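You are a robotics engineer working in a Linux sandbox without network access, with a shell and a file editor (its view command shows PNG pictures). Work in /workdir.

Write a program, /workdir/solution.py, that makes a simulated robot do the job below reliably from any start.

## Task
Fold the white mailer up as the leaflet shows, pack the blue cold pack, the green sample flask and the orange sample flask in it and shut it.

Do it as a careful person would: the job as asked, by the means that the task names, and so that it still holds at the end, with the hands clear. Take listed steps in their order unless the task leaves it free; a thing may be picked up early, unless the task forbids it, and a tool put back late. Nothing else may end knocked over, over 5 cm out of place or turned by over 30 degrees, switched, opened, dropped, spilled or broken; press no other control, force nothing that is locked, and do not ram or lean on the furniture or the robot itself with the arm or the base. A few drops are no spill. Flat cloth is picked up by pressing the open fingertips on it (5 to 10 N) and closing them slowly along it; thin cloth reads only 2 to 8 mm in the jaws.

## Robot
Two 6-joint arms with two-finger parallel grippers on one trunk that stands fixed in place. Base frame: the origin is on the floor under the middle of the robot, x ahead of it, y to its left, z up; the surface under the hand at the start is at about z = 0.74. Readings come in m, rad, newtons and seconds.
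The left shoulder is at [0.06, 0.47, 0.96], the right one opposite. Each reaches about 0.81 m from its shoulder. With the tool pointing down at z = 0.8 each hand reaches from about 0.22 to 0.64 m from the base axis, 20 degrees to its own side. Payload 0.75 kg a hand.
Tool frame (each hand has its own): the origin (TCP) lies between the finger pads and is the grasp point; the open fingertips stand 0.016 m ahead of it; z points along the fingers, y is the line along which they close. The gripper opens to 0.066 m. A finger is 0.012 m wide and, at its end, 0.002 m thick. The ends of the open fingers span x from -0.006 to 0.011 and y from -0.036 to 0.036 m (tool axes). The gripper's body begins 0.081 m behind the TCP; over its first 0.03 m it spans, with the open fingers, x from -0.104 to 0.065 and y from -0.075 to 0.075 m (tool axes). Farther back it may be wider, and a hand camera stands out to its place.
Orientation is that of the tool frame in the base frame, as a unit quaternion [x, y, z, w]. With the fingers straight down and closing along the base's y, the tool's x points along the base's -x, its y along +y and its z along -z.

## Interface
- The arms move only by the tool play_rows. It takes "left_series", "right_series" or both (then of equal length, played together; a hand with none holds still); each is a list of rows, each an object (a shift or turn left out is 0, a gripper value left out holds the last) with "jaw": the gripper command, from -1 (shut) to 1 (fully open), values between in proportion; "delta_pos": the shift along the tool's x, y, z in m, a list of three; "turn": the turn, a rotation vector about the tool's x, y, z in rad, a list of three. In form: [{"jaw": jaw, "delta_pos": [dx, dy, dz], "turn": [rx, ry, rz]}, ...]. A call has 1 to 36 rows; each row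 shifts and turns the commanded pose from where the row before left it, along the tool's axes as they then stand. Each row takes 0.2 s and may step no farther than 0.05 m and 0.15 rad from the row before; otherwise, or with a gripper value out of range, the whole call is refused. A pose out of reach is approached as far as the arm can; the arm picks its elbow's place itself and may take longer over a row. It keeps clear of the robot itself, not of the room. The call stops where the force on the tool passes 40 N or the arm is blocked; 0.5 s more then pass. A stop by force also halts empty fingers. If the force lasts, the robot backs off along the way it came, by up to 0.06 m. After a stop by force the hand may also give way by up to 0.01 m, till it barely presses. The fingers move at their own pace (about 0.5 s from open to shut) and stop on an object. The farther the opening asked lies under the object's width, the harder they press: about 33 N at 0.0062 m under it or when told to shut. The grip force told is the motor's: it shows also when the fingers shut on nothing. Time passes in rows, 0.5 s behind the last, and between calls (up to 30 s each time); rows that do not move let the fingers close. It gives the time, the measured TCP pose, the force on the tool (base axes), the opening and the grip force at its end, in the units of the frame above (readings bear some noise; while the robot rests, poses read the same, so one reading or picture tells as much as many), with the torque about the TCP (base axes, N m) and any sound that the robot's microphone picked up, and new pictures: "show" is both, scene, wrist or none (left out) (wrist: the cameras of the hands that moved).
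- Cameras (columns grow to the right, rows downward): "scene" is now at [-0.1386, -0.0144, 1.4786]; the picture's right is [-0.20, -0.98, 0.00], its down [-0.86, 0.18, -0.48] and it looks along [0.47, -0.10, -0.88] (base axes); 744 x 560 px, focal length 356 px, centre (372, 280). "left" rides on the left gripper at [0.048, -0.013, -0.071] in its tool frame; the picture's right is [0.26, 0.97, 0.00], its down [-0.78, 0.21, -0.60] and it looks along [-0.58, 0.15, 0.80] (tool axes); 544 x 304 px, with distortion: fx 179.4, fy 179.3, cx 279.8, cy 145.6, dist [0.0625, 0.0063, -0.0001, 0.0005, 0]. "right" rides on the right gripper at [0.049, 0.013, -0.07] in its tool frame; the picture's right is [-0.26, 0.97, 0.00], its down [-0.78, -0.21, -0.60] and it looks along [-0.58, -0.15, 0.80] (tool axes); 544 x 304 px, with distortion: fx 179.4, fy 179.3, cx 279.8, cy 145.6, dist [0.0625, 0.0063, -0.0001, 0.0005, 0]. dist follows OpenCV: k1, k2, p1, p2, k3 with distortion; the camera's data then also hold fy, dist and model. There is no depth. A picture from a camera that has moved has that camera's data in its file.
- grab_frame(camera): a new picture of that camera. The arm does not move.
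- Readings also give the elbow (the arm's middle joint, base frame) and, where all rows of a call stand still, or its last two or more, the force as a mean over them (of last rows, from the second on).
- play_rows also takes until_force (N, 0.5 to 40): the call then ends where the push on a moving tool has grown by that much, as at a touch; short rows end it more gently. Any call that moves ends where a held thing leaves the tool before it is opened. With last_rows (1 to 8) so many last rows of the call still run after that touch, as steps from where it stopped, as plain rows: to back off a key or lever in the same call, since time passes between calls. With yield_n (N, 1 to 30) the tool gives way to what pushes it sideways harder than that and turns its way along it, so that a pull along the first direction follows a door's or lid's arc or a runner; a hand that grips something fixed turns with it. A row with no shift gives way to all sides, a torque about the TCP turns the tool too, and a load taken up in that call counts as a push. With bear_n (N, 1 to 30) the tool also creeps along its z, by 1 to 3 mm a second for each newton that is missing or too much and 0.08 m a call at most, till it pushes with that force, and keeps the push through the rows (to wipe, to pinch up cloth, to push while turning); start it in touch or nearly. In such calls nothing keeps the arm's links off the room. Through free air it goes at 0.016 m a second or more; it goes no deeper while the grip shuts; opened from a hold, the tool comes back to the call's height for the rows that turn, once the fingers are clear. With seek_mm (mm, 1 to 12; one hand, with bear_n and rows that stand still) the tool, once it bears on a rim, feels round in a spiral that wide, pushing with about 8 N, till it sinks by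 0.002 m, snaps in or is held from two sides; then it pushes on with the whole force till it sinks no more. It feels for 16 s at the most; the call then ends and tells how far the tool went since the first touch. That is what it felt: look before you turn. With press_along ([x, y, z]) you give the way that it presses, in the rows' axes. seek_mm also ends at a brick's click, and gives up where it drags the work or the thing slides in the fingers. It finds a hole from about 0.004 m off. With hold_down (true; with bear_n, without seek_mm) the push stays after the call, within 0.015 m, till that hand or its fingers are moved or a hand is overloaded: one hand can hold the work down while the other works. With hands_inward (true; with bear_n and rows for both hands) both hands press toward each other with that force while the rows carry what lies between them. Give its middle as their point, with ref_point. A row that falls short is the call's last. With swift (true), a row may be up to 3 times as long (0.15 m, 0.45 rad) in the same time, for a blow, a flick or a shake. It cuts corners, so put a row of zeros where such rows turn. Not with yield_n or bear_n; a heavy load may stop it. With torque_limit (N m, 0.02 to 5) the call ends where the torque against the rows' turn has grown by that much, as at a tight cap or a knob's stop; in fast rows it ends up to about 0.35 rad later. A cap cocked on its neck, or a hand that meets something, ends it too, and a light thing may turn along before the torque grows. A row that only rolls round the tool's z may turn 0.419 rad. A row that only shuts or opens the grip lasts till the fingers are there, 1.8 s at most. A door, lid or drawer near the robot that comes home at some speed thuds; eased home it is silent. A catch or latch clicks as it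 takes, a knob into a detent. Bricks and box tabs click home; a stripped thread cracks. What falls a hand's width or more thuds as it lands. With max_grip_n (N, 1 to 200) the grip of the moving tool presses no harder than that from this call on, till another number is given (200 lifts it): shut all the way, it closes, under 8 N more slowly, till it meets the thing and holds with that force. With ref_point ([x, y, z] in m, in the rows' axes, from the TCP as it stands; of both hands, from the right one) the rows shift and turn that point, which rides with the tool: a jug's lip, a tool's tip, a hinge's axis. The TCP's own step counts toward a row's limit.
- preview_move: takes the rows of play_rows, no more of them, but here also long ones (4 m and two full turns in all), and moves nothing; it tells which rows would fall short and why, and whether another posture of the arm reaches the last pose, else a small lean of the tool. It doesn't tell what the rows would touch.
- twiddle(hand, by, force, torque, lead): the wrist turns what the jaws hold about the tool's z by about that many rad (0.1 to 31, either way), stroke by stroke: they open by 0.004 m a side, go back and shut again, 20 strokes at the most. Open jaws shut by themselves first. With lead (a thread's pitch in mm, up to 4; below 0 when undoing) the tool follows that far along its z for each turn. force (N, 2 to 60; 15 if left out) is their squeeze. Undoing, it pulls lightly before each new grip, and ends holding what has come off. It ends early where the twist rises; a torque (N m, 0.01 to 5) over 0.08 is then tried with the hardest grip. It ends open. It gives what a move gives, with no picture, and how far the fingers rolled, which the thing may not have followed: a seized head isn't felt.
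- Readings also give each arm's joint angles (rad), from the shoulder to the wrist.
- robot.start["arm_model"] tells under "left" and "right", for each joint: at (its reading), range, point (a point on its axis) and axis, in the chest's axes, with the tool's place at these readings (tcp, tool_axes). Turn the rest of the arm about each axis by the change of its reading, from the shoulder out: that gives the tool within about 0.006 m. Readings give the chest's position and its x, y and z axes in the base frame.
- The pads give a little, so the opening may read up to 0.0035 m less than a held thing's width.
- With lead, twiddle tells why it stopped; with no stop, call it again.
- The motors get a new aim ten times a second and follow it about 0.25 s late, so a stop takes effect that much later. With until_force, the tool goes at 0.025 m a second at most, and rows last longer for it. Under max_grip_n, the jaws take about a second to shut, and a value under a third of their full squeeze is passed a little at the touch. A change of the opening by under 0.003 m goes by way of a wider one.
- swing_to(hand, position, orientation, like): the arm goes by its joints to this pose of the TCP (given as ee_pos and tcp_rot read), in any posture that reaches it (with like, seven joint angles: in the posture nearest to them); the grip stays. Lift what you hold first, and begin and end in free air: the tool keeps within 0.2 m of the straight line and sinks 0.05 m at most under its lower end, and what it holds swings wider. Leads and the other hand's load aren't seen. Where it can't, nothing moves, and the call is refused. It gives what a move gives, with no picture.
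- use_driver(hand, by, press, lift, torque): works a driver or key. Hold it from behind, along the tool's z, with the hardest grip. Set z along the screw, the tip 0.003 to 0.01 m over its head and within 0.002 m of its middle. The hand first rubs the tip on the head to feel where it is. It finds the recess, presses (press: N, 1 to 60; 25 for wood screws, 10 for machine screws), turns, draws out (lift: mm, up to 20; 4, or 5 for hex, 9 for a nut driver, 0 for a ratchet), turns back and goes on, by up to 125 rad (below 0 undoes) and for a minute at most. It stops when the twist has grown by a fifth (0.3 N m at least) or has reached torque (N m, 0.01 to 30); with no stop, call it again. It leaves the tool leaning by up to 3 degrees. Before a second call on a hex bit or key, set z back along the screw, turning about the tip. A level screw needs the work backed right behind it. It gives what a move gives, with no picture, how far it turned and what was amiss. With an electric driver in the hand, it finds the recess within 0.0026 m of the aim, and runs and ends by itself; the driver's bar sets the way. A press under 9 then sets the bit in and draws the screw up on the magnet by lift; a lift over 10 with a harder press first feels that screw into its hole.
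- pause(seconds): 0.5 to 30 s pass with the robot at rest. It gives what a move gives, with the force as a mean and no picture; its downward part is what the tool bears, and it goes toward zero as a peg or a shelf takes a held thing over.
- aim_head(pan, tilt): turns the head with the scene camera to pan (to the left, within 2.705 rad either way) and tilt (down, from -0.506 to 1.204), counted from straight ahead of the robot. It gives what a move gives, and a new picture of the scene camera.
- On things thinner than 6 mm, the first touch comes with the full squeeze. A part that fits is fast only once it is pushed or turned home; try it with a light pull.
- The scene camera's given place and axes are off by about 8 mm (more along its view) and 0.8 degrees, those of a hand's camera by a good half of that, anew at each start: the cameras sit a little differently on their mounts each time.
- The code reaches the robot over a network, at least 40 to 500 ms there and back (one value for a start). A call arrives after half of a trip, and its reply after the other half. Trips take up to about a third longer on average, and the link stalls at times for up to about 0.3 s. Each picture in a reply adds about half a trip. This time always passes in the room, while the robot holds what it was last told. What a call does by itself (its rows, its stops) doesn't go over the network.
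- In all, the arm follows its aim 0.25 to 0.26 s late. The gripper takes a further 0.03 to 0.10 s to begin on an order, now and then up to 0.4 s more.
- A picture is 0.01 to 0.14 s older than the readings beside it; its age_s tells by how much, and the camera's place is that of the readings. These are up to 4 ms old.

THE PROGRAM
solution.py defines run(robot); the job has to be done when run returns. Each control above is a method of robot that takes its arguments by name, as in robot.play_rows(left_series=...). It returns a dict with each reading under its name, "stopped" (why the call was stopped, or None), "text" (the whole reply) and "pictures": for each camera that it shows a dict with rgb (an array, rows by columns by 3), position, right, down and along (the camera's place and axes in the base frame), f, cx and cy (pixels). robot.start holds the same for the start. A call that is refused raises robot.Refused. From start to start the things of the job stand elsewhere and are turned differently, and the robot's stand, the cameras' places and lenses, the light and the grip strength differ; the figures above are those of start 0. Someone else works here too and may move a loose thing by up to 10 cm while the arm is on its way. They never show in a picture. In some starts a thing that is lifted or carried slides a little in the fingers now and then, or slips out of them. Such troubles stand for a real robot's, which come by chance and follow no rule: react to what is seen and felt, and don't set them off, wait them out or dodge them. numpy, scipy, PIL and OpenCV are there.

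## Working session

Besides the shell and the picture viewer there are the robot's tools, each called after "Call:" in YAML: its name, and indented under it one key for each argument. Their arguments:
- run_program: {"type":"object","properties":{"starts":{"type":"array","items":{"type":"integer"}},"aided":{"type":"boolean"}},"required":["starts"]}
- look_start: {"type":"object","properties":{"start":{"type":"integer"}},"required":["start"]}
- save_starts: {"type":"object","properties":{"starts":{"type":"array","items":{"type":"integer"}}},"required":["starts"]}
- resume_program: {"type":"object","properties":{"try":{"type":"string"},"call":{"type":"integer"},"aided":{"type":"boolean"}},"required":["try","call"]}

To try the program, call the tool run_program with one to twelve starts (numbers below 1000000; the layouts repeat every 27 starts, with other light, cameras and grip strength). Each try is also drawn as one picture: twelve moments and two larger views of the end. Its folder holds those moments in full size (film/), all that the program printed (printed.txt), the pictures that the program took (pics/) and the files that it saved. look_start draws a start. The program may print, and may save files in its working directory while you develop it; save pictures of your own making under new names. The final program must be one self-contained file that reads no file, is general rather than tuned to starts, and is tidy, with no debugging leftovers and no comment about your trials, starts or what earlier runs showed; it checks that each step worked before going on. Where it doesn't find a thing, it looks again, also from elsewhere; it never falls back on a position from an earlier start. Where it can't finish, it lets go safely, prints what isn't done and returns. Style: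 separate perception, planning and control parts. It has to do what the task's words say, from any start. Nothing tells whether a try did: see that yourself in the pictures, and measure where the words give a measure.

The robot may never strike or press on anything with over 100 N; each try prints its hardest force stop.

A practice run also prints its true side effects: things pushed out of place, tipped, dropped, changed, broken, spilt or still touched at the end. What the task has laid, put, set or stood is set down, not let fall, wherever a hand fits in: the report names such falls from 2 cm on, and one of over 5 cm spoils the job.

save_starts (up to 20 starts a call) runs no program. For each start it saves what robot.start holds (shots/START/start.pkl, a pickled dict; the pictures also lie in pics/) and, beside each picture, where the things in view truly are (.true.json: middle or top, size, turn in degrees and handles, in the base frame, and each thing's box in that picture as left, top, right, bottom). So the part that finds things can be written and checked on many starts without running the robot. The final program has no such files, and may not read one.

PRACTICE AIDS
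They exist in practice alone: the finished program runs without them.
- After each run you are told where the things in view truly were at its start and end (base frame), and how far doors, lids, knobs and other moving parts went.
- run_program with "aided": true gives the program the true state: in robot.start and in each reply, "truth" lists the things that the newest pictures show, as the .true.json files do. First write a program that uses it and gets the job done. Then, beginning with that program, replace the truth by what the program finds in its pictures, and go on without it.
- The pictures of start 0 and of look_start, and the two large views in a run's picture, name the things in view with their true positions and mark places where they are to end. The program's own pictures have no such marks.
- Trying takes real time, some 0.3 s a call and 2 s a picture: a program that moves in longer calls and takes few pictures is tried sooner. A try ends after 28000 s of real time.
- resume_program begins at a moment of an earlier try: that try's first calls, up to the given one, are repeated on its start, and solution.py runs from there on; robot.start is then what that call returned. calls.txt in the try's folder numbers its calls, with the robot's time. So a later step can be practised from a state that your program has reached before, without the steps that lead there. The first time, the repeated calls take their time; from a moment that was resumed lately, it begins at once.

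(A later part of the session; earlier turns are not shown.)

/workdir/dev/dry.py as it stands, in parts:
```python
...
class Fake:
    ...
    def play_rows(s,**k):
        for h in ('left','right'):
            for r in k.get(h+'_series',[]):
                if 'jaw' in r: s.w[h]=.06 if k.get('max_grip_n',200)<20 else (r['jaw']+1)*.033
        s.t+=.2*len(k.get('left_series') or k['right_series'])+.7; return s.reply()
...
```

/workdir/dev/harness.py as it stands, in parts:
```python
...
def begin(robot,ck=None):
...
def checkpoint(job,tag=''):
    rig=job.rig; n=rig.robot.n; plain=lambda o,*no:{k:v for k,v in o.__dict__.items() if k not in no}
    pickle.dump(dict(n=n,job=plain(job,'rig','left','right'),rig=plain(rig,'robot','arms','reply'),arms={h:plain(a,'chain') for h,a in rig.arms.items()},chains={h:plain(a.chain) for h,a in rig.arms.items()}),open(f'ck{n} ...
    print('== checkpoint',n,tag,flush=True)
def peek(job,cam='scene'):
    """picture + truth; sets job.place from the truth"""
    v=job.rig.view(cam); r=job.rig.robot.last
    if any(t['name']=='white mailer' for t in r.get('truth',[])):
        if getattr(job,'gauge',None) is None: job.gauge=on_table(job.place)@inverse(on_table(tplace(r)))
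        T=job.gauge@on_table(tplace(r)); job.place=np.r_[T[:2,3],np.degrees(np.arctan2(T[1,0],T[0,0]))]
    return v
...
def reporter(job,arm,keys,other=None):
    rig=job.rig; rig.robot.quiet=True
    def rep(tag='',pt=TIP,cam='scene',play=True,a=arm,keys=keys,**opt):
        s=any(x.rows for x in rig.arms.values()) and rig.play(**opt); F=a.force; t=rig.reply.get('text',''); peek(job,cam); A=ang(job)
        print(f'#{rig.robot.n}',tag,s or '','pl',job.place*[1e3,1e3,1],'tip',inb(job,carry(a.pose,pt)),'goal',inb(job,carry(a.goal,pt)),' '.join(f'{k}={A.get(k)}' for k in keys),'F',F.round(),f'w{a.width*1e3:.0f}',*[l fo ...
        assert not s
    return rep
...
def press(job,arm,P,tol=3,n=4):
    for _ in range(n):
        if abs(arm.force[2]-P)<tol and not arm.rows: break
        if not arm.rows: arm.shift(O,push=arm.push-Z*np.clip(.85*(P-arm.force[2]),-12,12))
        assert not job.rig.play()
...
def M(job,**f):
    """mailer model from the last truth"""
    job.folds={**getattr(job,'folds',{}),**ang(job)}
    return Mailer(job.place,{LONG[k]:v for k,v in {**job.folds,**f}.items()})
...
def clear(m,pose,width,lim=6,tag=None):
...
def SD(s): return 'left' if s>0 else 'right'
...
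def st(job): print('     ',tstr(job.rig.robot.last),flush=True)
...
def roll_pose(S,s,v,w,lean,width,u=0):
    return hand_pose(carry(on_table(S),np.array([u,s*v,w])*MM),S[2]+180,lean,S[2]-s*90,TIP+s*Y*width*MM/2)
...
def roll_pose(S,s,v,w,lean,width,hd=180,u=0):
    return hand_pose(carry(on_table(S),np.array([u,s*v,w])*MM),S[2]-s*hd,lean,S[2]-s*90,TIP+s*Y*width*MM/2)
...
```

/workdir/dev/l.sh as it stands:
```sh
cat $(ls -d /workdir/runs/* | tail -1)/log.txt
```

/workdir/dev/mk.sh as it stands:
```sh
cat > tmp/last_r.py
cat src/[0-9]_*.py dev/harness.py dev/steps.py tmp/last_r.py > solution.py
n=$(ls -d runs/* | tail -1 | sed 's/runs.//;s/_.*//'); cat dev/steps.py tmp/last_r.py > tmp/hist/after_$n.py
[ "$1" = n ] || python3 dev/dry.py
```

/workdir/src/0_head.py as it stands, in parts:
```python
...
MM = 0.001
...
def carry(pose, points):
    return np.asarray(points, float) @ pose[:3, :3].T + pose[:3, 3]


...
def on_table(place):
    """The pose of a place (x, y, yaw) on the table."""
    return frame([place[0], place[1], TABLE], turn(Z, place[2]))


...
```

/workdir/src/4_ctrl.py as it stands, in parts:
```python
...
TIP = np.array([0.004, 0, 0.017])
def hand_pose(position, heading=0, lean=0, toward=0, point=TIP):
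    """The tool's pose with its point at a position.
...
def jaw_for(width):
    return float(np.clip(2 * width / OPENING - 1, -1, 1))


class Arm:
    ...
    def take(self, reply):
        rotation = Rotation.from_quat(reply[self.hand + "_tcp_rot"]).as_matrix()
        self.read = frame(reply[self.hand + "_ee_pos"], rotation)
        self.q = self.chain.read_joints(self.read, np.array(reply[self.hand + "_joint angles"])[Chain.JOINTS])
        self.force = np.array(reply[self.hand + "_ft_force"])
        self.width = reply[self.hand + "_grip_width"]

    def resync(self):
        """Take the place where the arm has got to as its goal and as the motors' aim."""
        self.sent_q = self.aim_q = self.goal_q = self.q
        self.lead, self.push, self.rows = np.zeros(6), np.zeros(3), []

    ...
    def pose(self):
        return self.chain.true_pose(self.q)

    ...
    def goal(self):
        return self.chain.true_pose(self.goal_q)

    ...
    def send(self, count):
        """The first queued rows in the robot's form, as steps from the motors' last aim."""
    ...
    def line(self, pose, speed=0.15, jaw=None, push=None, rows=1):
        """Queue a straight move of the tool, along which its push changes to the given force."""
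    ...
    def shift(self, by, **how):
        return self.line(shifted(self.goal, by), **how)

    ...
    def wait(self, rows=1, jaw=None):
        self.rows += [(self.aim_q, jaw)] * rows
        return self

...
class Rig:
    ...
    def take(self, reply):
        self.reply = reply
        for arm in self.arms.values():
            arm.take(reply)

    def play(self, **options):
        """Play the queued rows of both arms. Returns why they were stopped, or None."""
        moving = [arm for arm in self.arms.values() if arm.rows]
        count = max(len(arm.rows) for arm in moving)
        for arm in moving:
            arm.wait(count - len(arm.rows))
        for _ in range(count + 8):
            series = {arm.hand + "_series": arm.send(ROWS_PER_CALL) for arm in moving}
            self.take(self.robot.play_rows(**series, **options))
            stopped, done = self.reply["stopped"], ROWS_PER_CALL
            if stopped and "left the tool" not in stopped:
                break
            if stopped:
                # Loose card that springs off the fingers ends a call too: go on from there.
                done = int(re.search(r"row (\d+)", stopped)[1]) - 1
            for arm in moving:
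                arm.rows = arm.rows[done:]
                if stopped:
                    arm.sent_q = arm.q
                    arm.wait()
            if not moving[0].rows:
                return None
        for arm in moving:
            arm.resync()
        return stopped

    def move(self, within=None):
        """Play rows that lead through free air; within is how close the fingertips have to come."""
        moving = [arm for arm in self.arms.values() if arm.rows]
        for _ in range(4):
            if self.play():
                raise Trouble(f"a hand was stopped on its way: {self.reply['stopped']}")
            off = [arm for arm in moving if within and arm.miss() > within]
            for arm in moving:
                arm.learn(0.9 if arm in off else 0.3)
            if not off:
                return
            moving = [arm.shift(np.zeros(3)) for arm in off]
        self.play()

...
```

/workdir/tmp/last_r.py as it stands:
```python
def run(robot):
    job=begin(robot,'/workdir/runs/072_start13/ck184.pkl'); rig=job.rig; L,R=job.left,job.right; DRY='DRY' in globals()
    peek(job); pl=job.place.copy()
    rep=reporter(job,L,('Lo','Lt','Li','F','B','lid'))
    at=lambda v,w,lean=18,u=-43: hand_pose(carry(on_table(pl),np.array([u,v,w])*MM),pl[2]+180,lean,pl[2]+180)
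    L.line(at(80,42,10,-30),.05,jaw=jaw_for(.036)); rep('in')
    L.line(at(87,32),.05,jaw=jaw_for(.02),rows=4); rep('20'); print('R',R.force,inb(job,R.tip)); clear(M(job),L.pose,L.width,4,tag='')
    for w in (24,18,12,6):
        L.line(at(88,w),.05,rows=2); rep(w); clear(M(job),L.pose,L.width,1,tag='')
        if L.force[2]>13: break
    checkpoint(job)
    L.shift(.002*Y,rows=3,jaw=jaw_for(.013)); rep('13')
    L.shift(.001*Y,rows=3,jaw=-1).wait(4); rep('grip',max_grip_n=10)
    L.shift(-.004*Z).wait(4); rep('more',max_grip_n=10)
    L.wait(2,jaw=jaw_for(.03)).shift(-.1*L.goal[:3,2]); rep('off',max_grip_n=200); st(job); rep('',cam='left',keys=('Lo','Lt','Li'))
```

```bash
cd /workdir; python3 - <<'EOF'
p='src/4_ctrl.py'; s=open(p).read()
old=s[s.index("            if stopped:\n                # Loose"):s.index("    def move(")]
s=s.replace(old,"""            if stopped:
                # Loose card that springs off the fingers ends a call too, and slackens both arms: go on from there.
                done = int(re.search(r"row (\\d+)", stopped)[1]) - 1
                for arm in self.arms.values():
                    arm.sent_q = arm.q
                    arm.wait()
                    if arm not in moving:
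                        self.take(self.robot.play_rows(**{arm.hand + "_series": arm.wait().send(2)}))
                        arm.rows = []
            for arm in moving:
                arm.rows = arm.rows[done:]
            if not moving[0].rows:
                return None
        for arm in self.arms.values():
            arm.resync()
        return stopped

""")
open(p,'w').write(s)
EOF
cat > tmp/r.py <<'EOF'
def run(robot):
    job=begin(robot,'/workdir/runs/074_start13/ck198.pkl'); rig=job.rig; L,R=job.left,job.right; DRY='DRY' in globals()
    peek(job); pl=job.place.copy(); R.resync(); press(job,R,10)
    rep=reporter(job,L,('Lo','Lt','Li','F','B','lid'))
    at=lambda v,w,lean=25,u=-50: hand_pose(carry(on_table(pl),np.array([u,v,w])*MM),pl[2]+180,lean,pl[2]+180)
    L.line(at(88,30),.05,jaw=jaw_for(.016)); rep('in')
    L.line(at(89.5,30),.05,jaw=jaw_for(.012),rows=3); rep('12')
    for w in (24,18,12,6,0,-6):
        L.line(at(89.5,w),.05,rows=2); rep(w); print('lean',np.degrees(np.arccos(-L.pose[2,2])))
        if L.force[2]>18: break
    checkpoint(job)
    L.shift(.001*Y,rows=3,jaw=-1).wait(4); rep('grip',max_grip_n=10)
    L.shift(-.004*Z).wait(4); rep('more',max_grip_n=10)
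    L.wait(2,jaw=jaw_for(.03)).shift(-.1*L.goal[:3,2]); rep('off',max_grip_n=200); st(job); rep('',cam='left',keys=('Lo','Lt','Li'))
EOF
sh dev/mk.sh < tmp/r.py
```

```text
  ! singular/limit left call 221 [0.98, 1.18, 0.39, 0.4, 1.82, -2.12]
dry ok, sim s 16
```

Call:
resume_program:
  try: "074_start13"
  call: 198
  aided: true

```text
start 13: the program ran to its end; ended at 287 s after 30 calls; force stops 0; side effects: sample box front is still touched; sample box left dust is still touched; sample box left roll is still touched; sample box left inner is still touched; picture: runs/075_start13/film.png
truly, at the start (base frame, m): white mailer middle [0.295, -0.243, 0.741], turned -92.0 degrees; blue cold pack middle [0.355, 0.093, 0.748], turned 11.0 degrees; white mailer inside top [0.299, -0.243, 0.743], turned -92.0 degrees; green sample flask middle [0.508, -0.024, 0.749], turned -65.0 degrees; orange sample flask middle [0.545, -0.453, 0.749], turned -124.0 degrees; white mailer right back ear middle [0.386, -0.362, 0.741], turned to 0.0 degrees (shut 90.0, open 0.0); white mailer right lid wing middle [0.482, -0.359, 0.741], turned to 0.0 degrees (shut 90.0, open 0.0); white mailer left inner wall middle [0.303, -0.031, 0.741], turned to 0.0 degrees (shut 90.0, open 0.0); white mailer left wall top middle [0.301, -0.071, 0.741], turned to 0.0 degrees (shut 90.0, open 0.0); white mailer left outer wall middle [0.3, -0.112, 0.741], turned to -0.0 degrees (shut 90.0, open 0.0); white mailer right wall top middle [0.289, -0.414, 0.741], turned to 0.0 degrees (shut 90.0, open 0.0); white mailer right outer wall middle [0.291, -0.374, 0.741], turned to -0.0 degrees (shut 90.0, open 0.0); white mailer right inner wall middle [0.288, -0.455, 0.741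], turned to 0.0 degrees (shut 90.0, open 0.0); white mailer back wall middle [0.392, -0.246, 0.741], turned to -0.0 degrees (shut 90.0, open 0.0); white mailer lid middle [0.487, -0.249, 0.741], turned to -0.0 degrees (shut 90.0, open 0.0); white mailer left front ear middle [0.204, -0.123, 0.741], turned to -0.0 degrees (shut 90.0, open 0.0)
truly, at the end (base frame, m): white mailer middle [0.308, -0.125, 0.741], turned -89.0 degrees; blue cold pack middle [0.315, 0.128, 0.748], turned 24.0 degrees; white mailer inside top [0.312, -0.125, 0.743], turned -89.0 degrees; orange sample flask middle [0.54, -0.388, 0.749], turned -125.0 degrees; white mailer left wall top middle [0.307, -0.02, 0.819], turned to 34.4 degrees (shut 90.0, open 0.0); white mailer left inner wall middle [0.307, -0.057, 0.813], turned to 78.7 degrees (shut 90.0, open 0.0); white mailer right front ear middle [0.25, -0.242, 0.778], turned to 0.3 degrees (shut 90.0, open 0.0); white mailer left outer wall middle [0.307, -0.025, 0.779], turned to 79.9 degrees (shut 90.0, open 0.0); white mailer left front ear middle [0.274, -0.035, 0.777], turned to 88.9 degrees (shut 90.0, open 0.0); white mailer front wall middle [0.249, -0.126, 0.779], turned to 90.3 degrees (shut 90.0, open 0.0); white mailer left back ear middle [0.347, -0.034, 0.782], turned to 88.1 degrees (shut 90.0, open 0.0); white mailer left lid wing middle [0.393, -0.015, 0.871], turned to 9.3 degrees (shut 90.0, open 0.0); white mailer right outer wall middle [0.309, -0.256, 0.742], turned to 0.4 degrees (shut 90.0, open 0.0); white mailer back wall middle [0.374, -0.124, 0.778], turned to 79.1 degrees (shut 90.0, open 0.0); white mailer right wall top middle [0.309, -0.297, 0.742], turned to 0.2 degrees (shut 90.0, open 0.0); white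 mailer lid middle [0.398, -0.124, 0.87], turned to -6.7 degrees (shut 90.0, open 0.0)
truly, parts that move: white mailer right back ear turns from 90 (shut) to 0 (open) degrees: 0 at the start, -25.5 to 0 on the way, -25.5 at the end; white mailer right lid wing turns from 90 (shut) to 0 (open) degrees: 0 at the start, 0 to 0 on the way, 0 at the end; white mailer left inner wall turns from 90 (shut) to 0 (open) degrees: 0 at the start, 0 to 132.6 on the way, 78.7 at the end; white mailer left wall top turns from 90 (shut) to 0 (open) degrees: 0 at the start, 0 to 60 on the way, 34.4 at the end; white mailer left outer wall turns from 90 (shut) to 0 (open) degrees: -0 at the start, -0 to 90.4 on the way, 79.9 at the end; white mailer right wall top turns from 90 (shut) to 0 (open) degrees: 0 at the start, 0 to 0.2 on the way, 0.2 at the end; white mailer right outer wall turns from 90 (shut) to 0 (open) degrees: -0 at the start, -0 to 0.6 on the way, 0.4 at the end; white mailer right inner wall turns from 90 (shut) to 0 (open) degrees: 0 at the start, 0 to 0 on the way, 0 at the end
```

```bash
cd /workdir; sh dev/l.sh | cut -c1-220
```

```text
#199 t0 grab scene base [0.308, -0.124, 0.742] yaw 1 tilt 0 | F=91 B=87 LFe=90 LBe=90 RBe=-26 Lo=90 Lt=45 Li=126 Lw=11 
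#200 t261 play R1 tip [ 256.1 -187.6   27.3] err [ 0.6 -0.5 -0.1] 0.6d F [-1.  0.  7.] w 2.1 je [  3  -1   1 -15  -5  10] lag [ -3  12   6  -4   7 -10] 
#201 t262 play R1 tip [ 256.  -188.3   27.4] err [ 0.6 -1.2  0. ] 0.9d F [-2. -0.  4.] w 2.0 je [  2  -1   0 -24   0  12] lag [ -2  15  10   0   3 -12] 
#202 t263 play R1 tip [ 256.  -188.5   27.4] err [ 0.6 -1.4  0. ] 1.1d F [ 2.  5. 14.] w 2.0 je [  3  -2   0 -28   0  14] lag [ -3  22  14  -6   4 -14] 
#203 t264 play R1 tip [ 255.9 -188.4   27.3] err [ 0.5 -1.3  0. ] 1.1d F [-1.  2.  6.] w 2.0 je [  2  -1   0 -24   1   6] lag [-2 18 11 -4  2 -6] 
#205 in  pl [ 310.4 -121.5    2.5] tip [-42.9  86.8  26.5] goal [-44.4  88.5  30. ] Lo=90.4 Lt=46.7 Li=125.7 F=90.7 B=86.6 lid=None F [ 3. -7. -8.] w16
#206 t267 play L3 tip [264.3 -35.7  27.5] err [ 2.1 -2.2 -2.5] 0.7d F [ 5. -8.  0.] w 12.8 je [  0   6  -7  -4 -11   2] lag [ -5 -16  13   5   9  -6] stopped in row 3 (left hand): the held thing left the tool; the comman
#209 12  pl [ 310.2 -120.9    2.7] tip [-43.3  89.6  27.3] goal [-43.8  89.6  30. ] Lo=90.4 Lt=55.1 Li=122.3 F=90.7 B=86.7 lid=None F [ 11. -21.  -5.] w12
#211 24  pl [ 310.  -120.9    2.8] tip [-44.   89.7  24.9] goal [-43.6  89.6  24. ] Lo=90.4 Lt=56.1 Li=121.6 F=90.7 B=86.7 lid=None F [-8. 12.  4.] w12
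lean 25.15602325611562
#213 18  pl [ 310.  -120.9    2.8] tip [-44.6  90.   20.1] goal [-43.6  89.6  18. ] Lo=90.4 Lt=56.9 Li=121.2 F=90.6 B=86.7 lid=None F [-5.  8.  4.] w12
lean 25.402780619882268
#215 12  pl [ 310.  -120.9    2.8] tip [-44.5  89.9  14.3] goal [-43.6  89.6  12. ] Lo=90.4 Lt=57.4 Li=121.1 F=90.6 B=86.7 lid=None F [-8. 10.  4.] w12
lean 25.40094267482955
#217 6  pl [ 310.6 -121.3    2.2] tip [-44.3  88.4  12.3] goal [-45.1  89.6   6. ] Lo=90.3 Lt=56.7 Li=120.5 F=90.6 B=86.7 lid=None F [-3.  5.  7.] w12
lean 24.936358131439885
#219 0  pl [ 311.4 -121.9    1.8] tip [-43.5  88.4   9.9] goal [-46.4  89.9  -0. ] Lo=90.3 Lt=56.3 Li=120.9 F=90.6 B=86.7 lid=None F [-9. 14. 12.] w12
lean 24.940198552274037
#221 -6  pl [ 311.6 -122.5    1.6] tip [-43.   88.4   8.4] goal [-46.9  90.3  -6. ] Lo=90.3 Lt=56.2 Li=120.9 F=90.6 B=86.7 lid=None F [-10.  18.  17.] w12
lean 24.94431209050711
== checkpoint 221 
#223 grip  pl [ 311.4 -122.9    1.4] tip [-41.7  89.5   4. ] goal [-47.1  91.6  -6. ] Lo=90.3 Lt=59.5 Li=120.1 F=90.6 B=86.7 lid=None F [  7. -11.   6.] w9
#225 more  pl [ 311.4 -122.9    1.4] tip [-41.7  89.4   3.9] goal [-47.1  91.6 -10. ] Lo=90.3 Lt=60.0 Li=119.7 F=90.6 B=86.7 lid=None F [ 1.  2. 16.] w9
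#227 off  pl [ 313.4 -123.3    0.8] tip [-9.5 92.4 79.1] goal [-7.7 91.5 80.6] Lo=79.0 Lt=34.4 Li=76.5 F=90.3 B=79.3 lid=-6.6 F [-9. 14.  1.] w30
      base [0.308, -0.125, 0.741] yaw 1 tilt 0 | F=90 B=79 LFe=89 LBe=87 Lo=79 Lt=34 Li=76 lid=-7 Lw=9
#228   pl [ 313.4 -123.3    0.8] tip [-9.5 92.4 79.1] goal [-7.7 91.5 80.6] Lo=79.9 Lt=34.4 Li=78.7 F [-9. 14.  1.] w30
```

```bash
cd /workdir; cat >> dev/steps.py <<'EOF'
def roll_over(job,a,s,u=-10):
    k=SD(s)[0].upper(); rep=reporter(job,a,(k+'o',k+'t',k+'i','F','B')); pl=job.place.copy()
    def go(*pts,speed=.06,tag=None):
        for v,w,lean,width,hd in pts: a.line(roll_pose(pl,s,v,w,lean,width,hd,u),speed,jaw=jaw_for(width*MM))
        rep(tag or (round(v),round(w)),TIP+s*Y*width*MM/2); clear(M(job),a.pose,a.width,1,tag='')
    go((128,88,36,0,155),(108,90,36,0,180))
    go((92,91,36,0,180))
    go((83,87,36,12,180))
    go((78,79,38,24,180))
    go((77,71,38,26,180))
    go((58,62,24,44,180))
    go((55,45,12,44,180))
    go((70,30,3,27,180))
    go((78,24,0,19,180))
    go((82,20,0,14,180))
EOF
cat > tmp/r.py <<'EOF'
def run(robot):
    job=begin(robot,'/workdir/runs/072_start13/ck176.pkl'); rig=job.rig; L,R=job.left,job.right; DRY='DRY' in globals()
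    peek(job)
    roll_over(job,L,1); checkpoint(job)
    rep=reporter(job,L,('Lo','Lt','Li','F','B','lid'))
    L.wait(4,jaw=-1); rep('shut',max_grip_n=8); st(job)
    L.shift(-.01*Z,rows=3).wait(2); rep('drag')
    L.wait(2,jaw=jaw_for(.03)).shift(.08*Z); rep('off',max_grip_n=200); st(job)
EOF
sh dev/mk.sh < tmp/r.py
```

```text
dry ok, sim s 17
```

Call:
resume_program:
  try: "072_start13"
  call: 176
  aided: true

```text
start 13: the program ran to its end; ended at 267 s after 27 calls; force stops 0; side effects: sample box front is still touched; sample box left inner is still touched; picture: runs/076_start13/film.png
truly, at the start (base frame, m): white mailer middle [0.295, -0.243, 0.741], turned -92.0 degrees; blue cold pack middle [0.355, 0.093, 0.748], turned 11.0 degrees; white mailer inside top [0.299, -0.243, 0.743], turned -92.0 degrees; green sample flask middle [0.508, -0.024, 0.749], turned -65.0 degrees; orange sample flask middle [0.545, -0.453, 0.749], turned -124.0 degrees; white mailer right back ear middle [0.386, -0.362, 0.741], turned to 0.0 degrees (shut 90.0, open 0.0); white mailer right lid wing middle [0.482, -0.359, 0.741], turned to 0.0 degrees (shut 90.0, open 0.0); white mailer left inner wall middle [0.303, -0.031, 0.741], turned to 0.0 degrees (shut 90.0, open 0.0); white mailer left wall top middle [0.301, -0.071, 0.741], turned to 0.0 degrees (shut 90.0, open 0.0); white mailer left outer wall middle [0.3, -0.112, 0.741], turned to -0.0 degrees (shut 90.0, open 0.0); white mailer right wall top middle [0.289, -0.414, 0.741], turned to 0.0 degrees (shut 90.0, open 0.0); white mailer right outer wall middle [0.291, -0.374, 0.741], turned to -0.0 degrees (shut 90.0, open 0.0); white mailer right inner wall middle [0.288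, -0.455, 0.741], turned to 0.0 degrees (shut 90.0, open 0.0); white mailer back wall middle [0.392, -0.246, 0.741], turned to -0.0 degrees (shut 90.0, open 0.0); white mailer lid middle [0.487, -0.249, 0.741], turned to -0.0 degrees (shut 90.0, open 0.0); white mailer left front ear middle [0.204, -0.123, 0.741], turned to -0.0 degrees (shut 90.0, open 0.0)
truly, at the end (base frame, m): white mailer middle [0.311, -0.127, 0.741], turned -91.0 degrees; blue cold pack middle [0.315, 0.128, 0.748], turned 24.0 degrees; white mailer inside top [0.315, -0.127, 0.743], turned -91.0 degrees; orange sample flask middle [0.54, -0.388, 0.749], turned -125.0 degrees; white mailer left inner wall middle [0.313, -0.041, 0.825], turned to 41.2 degrees (shut 90.0, open 0.0); white mailer left wall top middle [0.313, -0.003, 0.812], turned to 58.9 degrees (shut 90.0, open 0.0); white mailer right front ear middle [0.25, -0.242, 0.778], turned to 0.3 degrees (shut 90.0, open 0.0); white mailer front wall middle [0.252, -0.126, 0.779], turned to 90.4 degrees (shut 90.0, open 0.0); white mailer left front ear middle [0.281, -0.035, 0.777], turned to 88.1 degrees (shut 90.0, open 0.0); white mailer left outer wall middle [0.313, -0.017, 0.776], turned to 64.7 degrees (shut 90.0, open 0.0); white mailer left back ear middle [0.348, -0.036, 0.779], turned to 86.1 degrees (shut 90.0, open 0.0); white mailer left lid wing middle [0.38, -0.018, 0.874], turned to 11.0 degrees (shut 90.0, open 0.0); white mailer right outer wall middle [0.309, -0.258, 0.742], turned to 0.5 degrees (shut 90.0, open 0.0); white mailer lid middle [0.383, -0.128, 0.873], turned to -4.7 degrees (shut 90.0, open 0.0); white mailer right wall top middle [0.308, -0.298, 0.742], turned to 0.2 degrees (shut 90.0, open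 0.0); white mailer back wall middle [0.372, -0.128, 0.779], turned to 86.4 degrees (shut 90.0, open 0.0)
truly, parts that move: white mailer right back ear turns from 90 (shut) to 0 (open) degrees: 0 at the start, -25.5 to 0 on the way, -25.5 at the end; white mailer right lid wing turns from 90 (shut) to 0 (open) degrees: 0 at the start, 0 to 0 on the way, 0 at the end; white mailer left inner wall turns from 90 (shut) to 0 (open) degrees: 0 at the start, 0 to 70 on the way, 41.2 at the end; white mailer left wall top turns from 90 (shut) to 0 (open) degrees: 0 at the start, 0 to 98.3 on the way, 58.9 at the end; white mailer left outer wall turns from 90 (shut) to 0 (open) degrees: -0 at the start, -0 to 90.3 on the way, 64.7 at the end; white mailer right wall top turns from 90 (shut) to 0 (open) degrees: 0 at the start, 0 to 0.2 on the way, 0.2 at the end; white mailer right outer wall turns from 90 (shut) to 0 (open) degrees: -0 at the start, -0 to 0.6 on the way, 0.5 at the end; white mailer right inner wall turns from 90 (shut) to 0 (open) degrees: 0 at the start, 0 to 0 on the way, 0 at the end
```

```bash
cd /workdir; sh dev/l.sh | cut -c1-220
```

```text
#177 t0 grab scene base [0.311, -0.127, 0.741] yaw -1 tilt 0 | F=91 B=87 LFe=87 LBe=85 Lo=52 Lt=3 Li=23 Ro=1 Lw=11 
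#179 (108, 90)  pl [ 316.6 -125.5   -1.4] tip [ -9.7 109.7  92.7] goal [-10.  107.8  90. ] Lo=77.2 Lt=2.7 Li=23.2 F=90.6 B=86.6 F [-5.  9.  3.] w0
   clear  f+/left inner -1; f-/left inner -0
#181 (92, 91)  pl [ 316.6 -125.5   -1.4] tip [-9.7 94.1 93.3] goal [-10.   91.8  91. ] Lo=87.0 Lt=2.7 Li=23.2 F=90.6 B=86.6 F [-6. 10.  2.] w0
   clear  f+/left inner -1; f-/left inner -0
#183 (83, 87)  pl [ 316.7 -125.4   -1.4] tip [-9.2 83.3 92.6] goal [-10.   82.7  87. ] Lo=90.3 Lt=9.9 Li=32.7 F=90.6 B=None F [-6. 10.  5.] w12
   clear  f+/left inner -1
#185 (78, 79)  pl [ 316.7 -125.7   -1.4] tip [-9.3 74.9 89. ] goal [-10.  78.  79.] Lo=90.3 Lt=22.4 Li=43.6 F=90.5 B=None F [-0. -0.  8.] w24
   clear  f+/left inner -1; f-/left outer -0
#187 (77, 71)  pl [ 316.6 -125.5   -1.4] tip [-8.9 72.9 82.6] goal [-10.   76.8  71. ] Lo=90.3 Lt=31.5 Li=54.8 F=90.5 B=86.6 F [-1.  1. 10.] w27
   clear  f+/left inner -1; f-/left outer -1
#189 (58, 62)  pl [ 316.6 -125.5   -1.4] tip [-8.7 56.5 68.8] goal [-10.   57.8  62. ] Lo=89.2 Lt=55.6 Li=56.0 F=90.5 B=86.6 F [-3.  9.  5.] w44
   clear  f+/left inner -1
#191 (55, 45)  pl [ 316.6 -125.5   -1.4] tip [-9.2 53.5 50. ] goal [-10.   54.8  45. ] Lo=86.4 Lt=74.3 Li=57.1 F=90.5 B=86.6 F [-5. 11.  4.] w44
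   clear  f+/left inner -1; f-/left outer -0
#193 (70, 30)  pl [ 317.  -125.7   -1.4] tip [-9.7 67.6 34.3] goal [-10.4  70.   30. ] Lo=90.3 Lt=96.6 Li=62.1 F=90.5 B=86.6 F [ 2. -2.  3.] w26
   clear  f+/left inner 0; f-/left outer -0
#195 (78, 24)  pl [ 317.2 -125.7   -1.4] tip [-9.6 73.4 33.4] goal [-10.6  78.   24. ] Lo=89.7 Lt=98.3 Li=63.7 F=90.5 B=86.5 F [-6. 15.  7.] w22
   clear  f+/left inner -1; f-/left outer -1; f-/left top 1
#197 (82, 20)  pl [ 317.2 -125.7   -1.4] tip [-9.5 76.8 33.2] goal [-10.6  82.   20. ] Lo=89.3 Lt=94.7 Li=68.9 F=90.5 B=86.5 F [ 0. -1. 13.] w21
   clear  f+/left inner -1; f-/left outer -1; f-/left top 1
== checkpoint 197 
#199 shut  pl [ 317.2 -125.9   -1.4] tip [-9.5 84.  32.9] goal [-10.6  89.2  20. ] Lo=89.3 Lt=94.2 Li=69.5 F=90.5 B=86.5 lid=None F [ 2. -6. 12.] w21
      base [0.312, -0.128, 0.741] yaw -2 tilt 0 | F=90 B=86 LFe=90 LBe=90 RBe=-26 Lo=89 Lt=94 Li=70 Ro=0 Lw=11
#201 drag  pl [ 317.2 -125.9   -1.4] tip [-8.6 83.1 27.7] goal [-10.6  89.2  10. ] Lo=89.3 Lt=93.8 Li=70.0 F=90.5 B=86.5 lid=None F [-5.  9. 14.] w23
#203 off  pl [ 316.4 -124.9   -1.2] tip [-12.4  88.1  87. ] goal [-9.5 88.3 90. ] Lo=66.7 Lt=59.1 Li=41.3 F=90.4 B=86.4 lid=-4.7 F [-0.  0. -4.] w29
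      base [0.311, -0.127, 0.741] yaw -1 tilt 0 | F=90 B=86 LFe=88 LBe=86 Lo=67 Lt=59 Li=41 Ro=0 lid=-5 Lw=11
```

```bash
cd /workdir; cat >> dev/steps.py <<'EOF'
def roll_over(job,a,s,u=-10):
    k=SD(s)[0].upper(); rep=reporter(job,a,(k+'o',k+'t',k+'i','F','B')); pl=job.place.copy()
    def go(*pts,speed=.06,tag=None):
        for v,w,lean,width,hd in pts: a.line(roll_pose(pl,s,v,w,lean,width,hd,u),speed,jaw=jaw_for(width*MM))
        rep(tag or (round(v),round(w)),TIP+s*Y*width*MM/2); clear(M(job),a.pose,a.width,1,tag='')
    go((128,86,30,0,155),(108,88,25,0,180),(94,88,22,30,180))
    go((80,87,20,34,180))
    go((72,80,18,36,180))
    go((62,68,15,42,180))
    go((50,44,8,50,180))
    go((54,20,0,46,180))
    checkpoint(job)
    go((68,26,0,31,180))
    go((78,34,0,21,180))
    go((85,40,0,12,180))
EOF
sh dev/mk.sh < tmp/r.py
```

```text
dry ok, sim s 16
```

Call:
resume_program:
  try: "072_start13"
  call: 176
  aided: true

```text
start 13: the program ran to its end; ended at 267 s after 27 calls; force stops 0; side effects: sample box front is still touched; picture: runs/077_start13/film.png
truly, at the start (base frame, m): white mailer middle [0.295, -0.243, 0.741], turned -92.0 degrees; blue cold pack middle [0.355, 0.093, 0.748], turned 11.0 degrees; white mailer inside top [0.299, -0.243, 0.743], turned -92.0 degrees; green sample flask middle [0.508, -0.024, 0.749], turned -65.0 degrees; orange sample flask middle [0.545, -0.453, 0.749], turned -124.0 degrees; white mailer right back ear middle [0.386, -0.362, 0.741], turned to 0.0 degrees (shut 90.0, open 0.0); white mailer right lid wing middle [0.482, -0.359, 0.741], turned to 0.0 degrees (shut 90.0, open 0.0); white mailer left inner wall middle [0.303, -0.031, 0.741], turned to 0.0 degrees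 (shut 90.0, open 0.0); white mailer left wall top middle [0.301, -0.071, 0.741], turned to 0.0 degrees (shut 90.0, open 0.0); white mailer left outer wall middle [0.3, -0.112, 0.741], turned to -0.0 degrees (shut 90.0, open 0.0); white mailer right wall top middle [0.289, -0.414, 0.741], turned to 0.0 degrees (shut 90.0, open 0.0); white mailer right outer wall middle [0.291, -0.374, 0.741], turned to -0.0 degrees (shut 90.0, open 0.0); white mailer right inner wall middle [0.288, -0.455, 0.741], turned to 0.0 degrees (shut 90.0, open 0.0); white mailer back wall middle [0.392, -0.246, 0.741], turned to -0.0 degrees (shut 90.0, open 0.0); white mailer lid middle [0.487, -0.249, 0.741], turned to -0.0 degrees (shut 90.0, open 0.0); white mailer left front ear middle [0.204, -0.123, 0.741], turned to -0.0 degrees (shut 90.0, open 0.0)
truly, at the end (base frame, m): white mailer middle [0.31, -0.124, 0.741], turned -91.0 degrees; blue cold pack middle [0.315, 0.128, 0.748], turned 24.0 degrees; white mailer inside top [0.314, -0.124, 0.743], turned -91.0 degrees; green sample flask middle [0.509, -0.021, 0.749], turned -63.0 degrees; orange sample flask middle [0.54, -0.388, 0.749], turned -125.0 degrees; white mailer left wall top middle [0.311, -0.034, 0.818], turned to 69.4 degrees (shut 90.0, open 0.0); white mailer right front ear middle [0.25, -0.24, 0.778], turned to 0.3 degrees (shut 90.0, open 0.0); white mailer front wall middle [0.251, -0.123, 0.779], turned to 90.2 degrees (shut 90.0, open 0.0); white mailer left inner wall middle [0.311, -0.038, 0.782], turned to 109.2 degrees (shut 90.0, open 0.0); white mailer left lid wing middle [0.378, -0.015, 0.874], turned to 11.0 degrees (shut 90.0, open 0.0); white mailer left outer wall middle [0.311, -0.031, 0.779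], turned to 89.9 degrees (shut 90.0, open 0.0); white mailer right outer wall middle [0.309, -0.255, 0.742], turned to 0.5 degrees (shut 90.0, open 0.0); white mailer lid middle [0.382, -0.125, 0.873], turned to -4.7 degrees (shut 90.0, open 0.0); white mailer right wall top middle [0.308, -0.296, 0.742], turned to 0.2 degrees (shut 90.0, open 0.0); white mailer back wall middle [0.371, -0.125, 0.779], turned to 86.5 degrees (shut 90.0, open 0.0); white mailer right back ear middle [0.381, -0.239, 0.777], turned to -25.5 degrees (shut 90.0, open 0.0)
truly, parts that move: white mailer right back ear turns from 90 (shut) to 0 (open) degrees: 0 at the start, -25.5 to 0 on the way, -25.5 at the end; white mailer right lid wing turns from 90 (shut) to 0 (open) degrees: 0 at the start, 0 to 0 on the way, 0 at the end; white mailer left inner wall turns from 90 (shut) to 0 (open) degrees: 0 at the start, 0 to 109.8 on the way, 109.2 at the end; white mailer left wall top turns from 90 (shut) to 0 (open) degrees: 0 at the start, 0 to 98.7 on the way, 69.4 at the end; white mailer left outer wall turns from 90 (shut) to 0 (open) degrees: -0 at the start, -0 to 90.4 on the way, 89.9 at the end; white mailer right wall top turns from 90 (shut) to 0 (open) degrees: 0 at the start, 0 to 0.2 on the way, 0.2 at the end; white mailer right outer wall turns from 90 (shut) to 0 (open) degrees: -0 at the start, -0 to 0.6 on the way, 0.5 at the end; white mailer right inner wall turns from 90 (shut) to 0 (open) degrees: 0 at the start, 0 to 0 on the way, 0 at the end
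```

```bash
cd /workdir; sh dev/l.sh | cut -c1-220
```

```text
#177 t0 grab scene base [0.311, -0.127, 0.741] yaw -1 tilt 0 | F=91 B=87 LFe=87 LBe=85 Lo=52 Lt=3 Li=23 Ro=1 Lw=11 
#179 (94, 88)  pl [ 316.6 -125.5   -1.4] tip [-9.  95.5 90.8] goal [-10.   93.8  88. ] Lo=87.4 Lt=2.8 Li=23.2 F=90.6 B=86.6 F [-5. 10.  1.] w30
   clear  f+/left inner -1
#181 (80, 87)  pl [ 316.6 -125.7   -1.4] tip [-8.9 85.4 88.5] goal [-10.  80.  87.] Lo=90.4 Lt=14.5 Li=34.8 F=90.6 B=86.6 F [-7. 15.  4.] w33
   clear  f+/left inner -1
#183 (72, 80)  pl [ 317.4 -126.    -1.7] tip [-7.9 76.3 84.5] goal [-11.2  72.2  80. ] Lo=90.3 Lt=40.9 Li=35.5 F=90.5 B=None F [-6. 14.  4.] w36
   clear  f+/left inner -1
#185 (62, 68)  pl [ 317.4 -125.9   -1.6] tip [-7.4 63.1 73.9] goal [-11.   62.1  68. ] Lo=90.3 Lt=65.9 Li=37.2 F=90.5 B=86.5 F [-5. 11.  4.] w42
   clear  f+/left inner -1
#187 (50, 44)  pl [ 317.4 -125.9   -1.6] tip [-10.3  50.1  48.2] goal [-11.   50.1  44. ] Lo=88.3 Lt=92.1 Li=36.6 F=90.5 B=86.5 F [-6. 12.  3.] w50
   clear  f+/left inner -1
#189 (54, 20)  pl [ 317.4 -125.9   -1.6] tip [-12.2  52.3  24.9] goal [-11.   54.1  20. ] Lo=89.0 Lt=97.8 Li=49.3 F=90.5 B=86.5 F [-6. 14.  3.] w46
   clear  f+/left inner -1
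== checkpoint 189 
#191 (68, 26)  pl [ 317.4 -125.9   -1.6] tip [-13.9  66.3  24.1] goal [-11.1  68.1  26. ] Lo=90.1 Lt=98.7 Li=62.2 F=90.5 B=86.5 F [  6. -20.  -5.] w29
   clear  f+/left inner -0
#193 (78, 34)  pl [ 316.4 -124.9   -1.2] tip [-14.2  75.   27.1] goal [-9.5 77.2 34. ] Lo=89.5 Lt=72.8 Li=100.7 F=90.4 B=86.5 F [  6. -16.  -7.] w18
   clear  f-/left outer -1; f-/left top 0
#194 t256 play L1 tip [306.8 -34.3  31.9] err [-2.1  0.1 -8.1] 0.2d F [  4. -10.   0.] w 12.1 je [  4  11   8  -1 -16   3] lag [ -9 -21  -2  -1  18  -7] stopped in row 1 (left hand): the held thing left the tool; the com
#197 (85, 40)  pl [ 315.4 -122.5   -0.5] tip [-11.4  84.7  32.8] goal [-7.4 82.  40. ] Lo=89.9 Lt=69.2 Li=109.7 F=90.4 B=86.5 F [-2. -1. -6.] w13
   clear  f+/left inner -0
== checkpoint 197 
#199 shut  pl [ 315.2 -121.9   -0.3] tip [-11.4  89.8  33.6] goal [-6.7 87.4 40. ] Lo=90.0 Lt=70.3 Li=109.8 F=90.4 B=86.5 lid=None F [ 2. -5. -2.] w9
      base [0.31, -0.124, 0.742] yaw 0 tilt 0 | F=90 B=86 LFe=90 LBe=90 Lo=90 Lt=70 Li=110 Ro=0 Lw=11
#201 drag  pl [ 315.4 -122.3   -0.6] tip [-10.9  89.4  33.4] goal [-7.5 87.8 30. ] Lo=90.3 Lt=70.2 Li=109.8 F=90.2 B=86.5 lid=None F [-2.  2. 11.] w9
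#203 off  pl [ 315.4 -122.2   -0.6] tip [ -9.   88.9 104.2] goal [ -7.4  87.7 110. ] Lo=89.9 Lt=69.4 Li=109.2 F=90.2 B=None lid=-4.7 F [-0.  0. -4.] w29
      base [0.31, -0.124, 0.741] yaw -1 tilt 0 | F=90 LFe=90 LBe=90 Lo=90 Lt=69 Li=109 Ro=0 lid=-5 Lw=11
```

```bash
cd /workdir; ls; ls src dev tmp | head -100; wc -l src/*.py dev/*.py
```

```text
dev
pics
runs
shots
solution.py
src
start0
tmp
dev:
design.py
dry.py
exp_lib.py
fingfit.py
flatfit.py
harness.py
kin.py
l.sh
lib0.py
mk.sh
mont.py
off.py
steps.py

src:
0_head.py
1_model.py
2_percept.py
3_kin.py
4_ctrl.py
5_plan.py
6_job.py

tmp:
D.pkl
a.png
b.png
blank.png
dry
e.py
geo.py
hist
k1.py
k2.py
l1.py
last_r.py
lay.py
lay0.png
lay1.png
leaf.png
m.png
m0.png
m12.png
m18.png
m24.png
m6.png
outline.py
p1.py
r.py
r1.py
r_AB.py
r_long.py
rect.py
ref.npy
run.py
t.py
t1.py
t2.py
t3.py
t4.py
t5.py
t6.py
v1.py
w1.png
w3.png
   88 src/0_head.py
  100 src/1_model.py
  205 src/2_percept.py
   76 src/3_kin.py
  198 src/4_ctrl.py
   16 src/5_plan.py
   36 src/6_job.py
   64 dev/design.py
   33 dev/dry.py
   55 dev/exp_lib.py
   52 dev/fingfit.py
   47 dev/flatfit.py
  266 dev/harness.py
   23 dev/kin.py
   17 dev/lib0.py
   19 dev/mont.py
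   14 dev/off.py
  223 dev/steps.py
 1532 total
```

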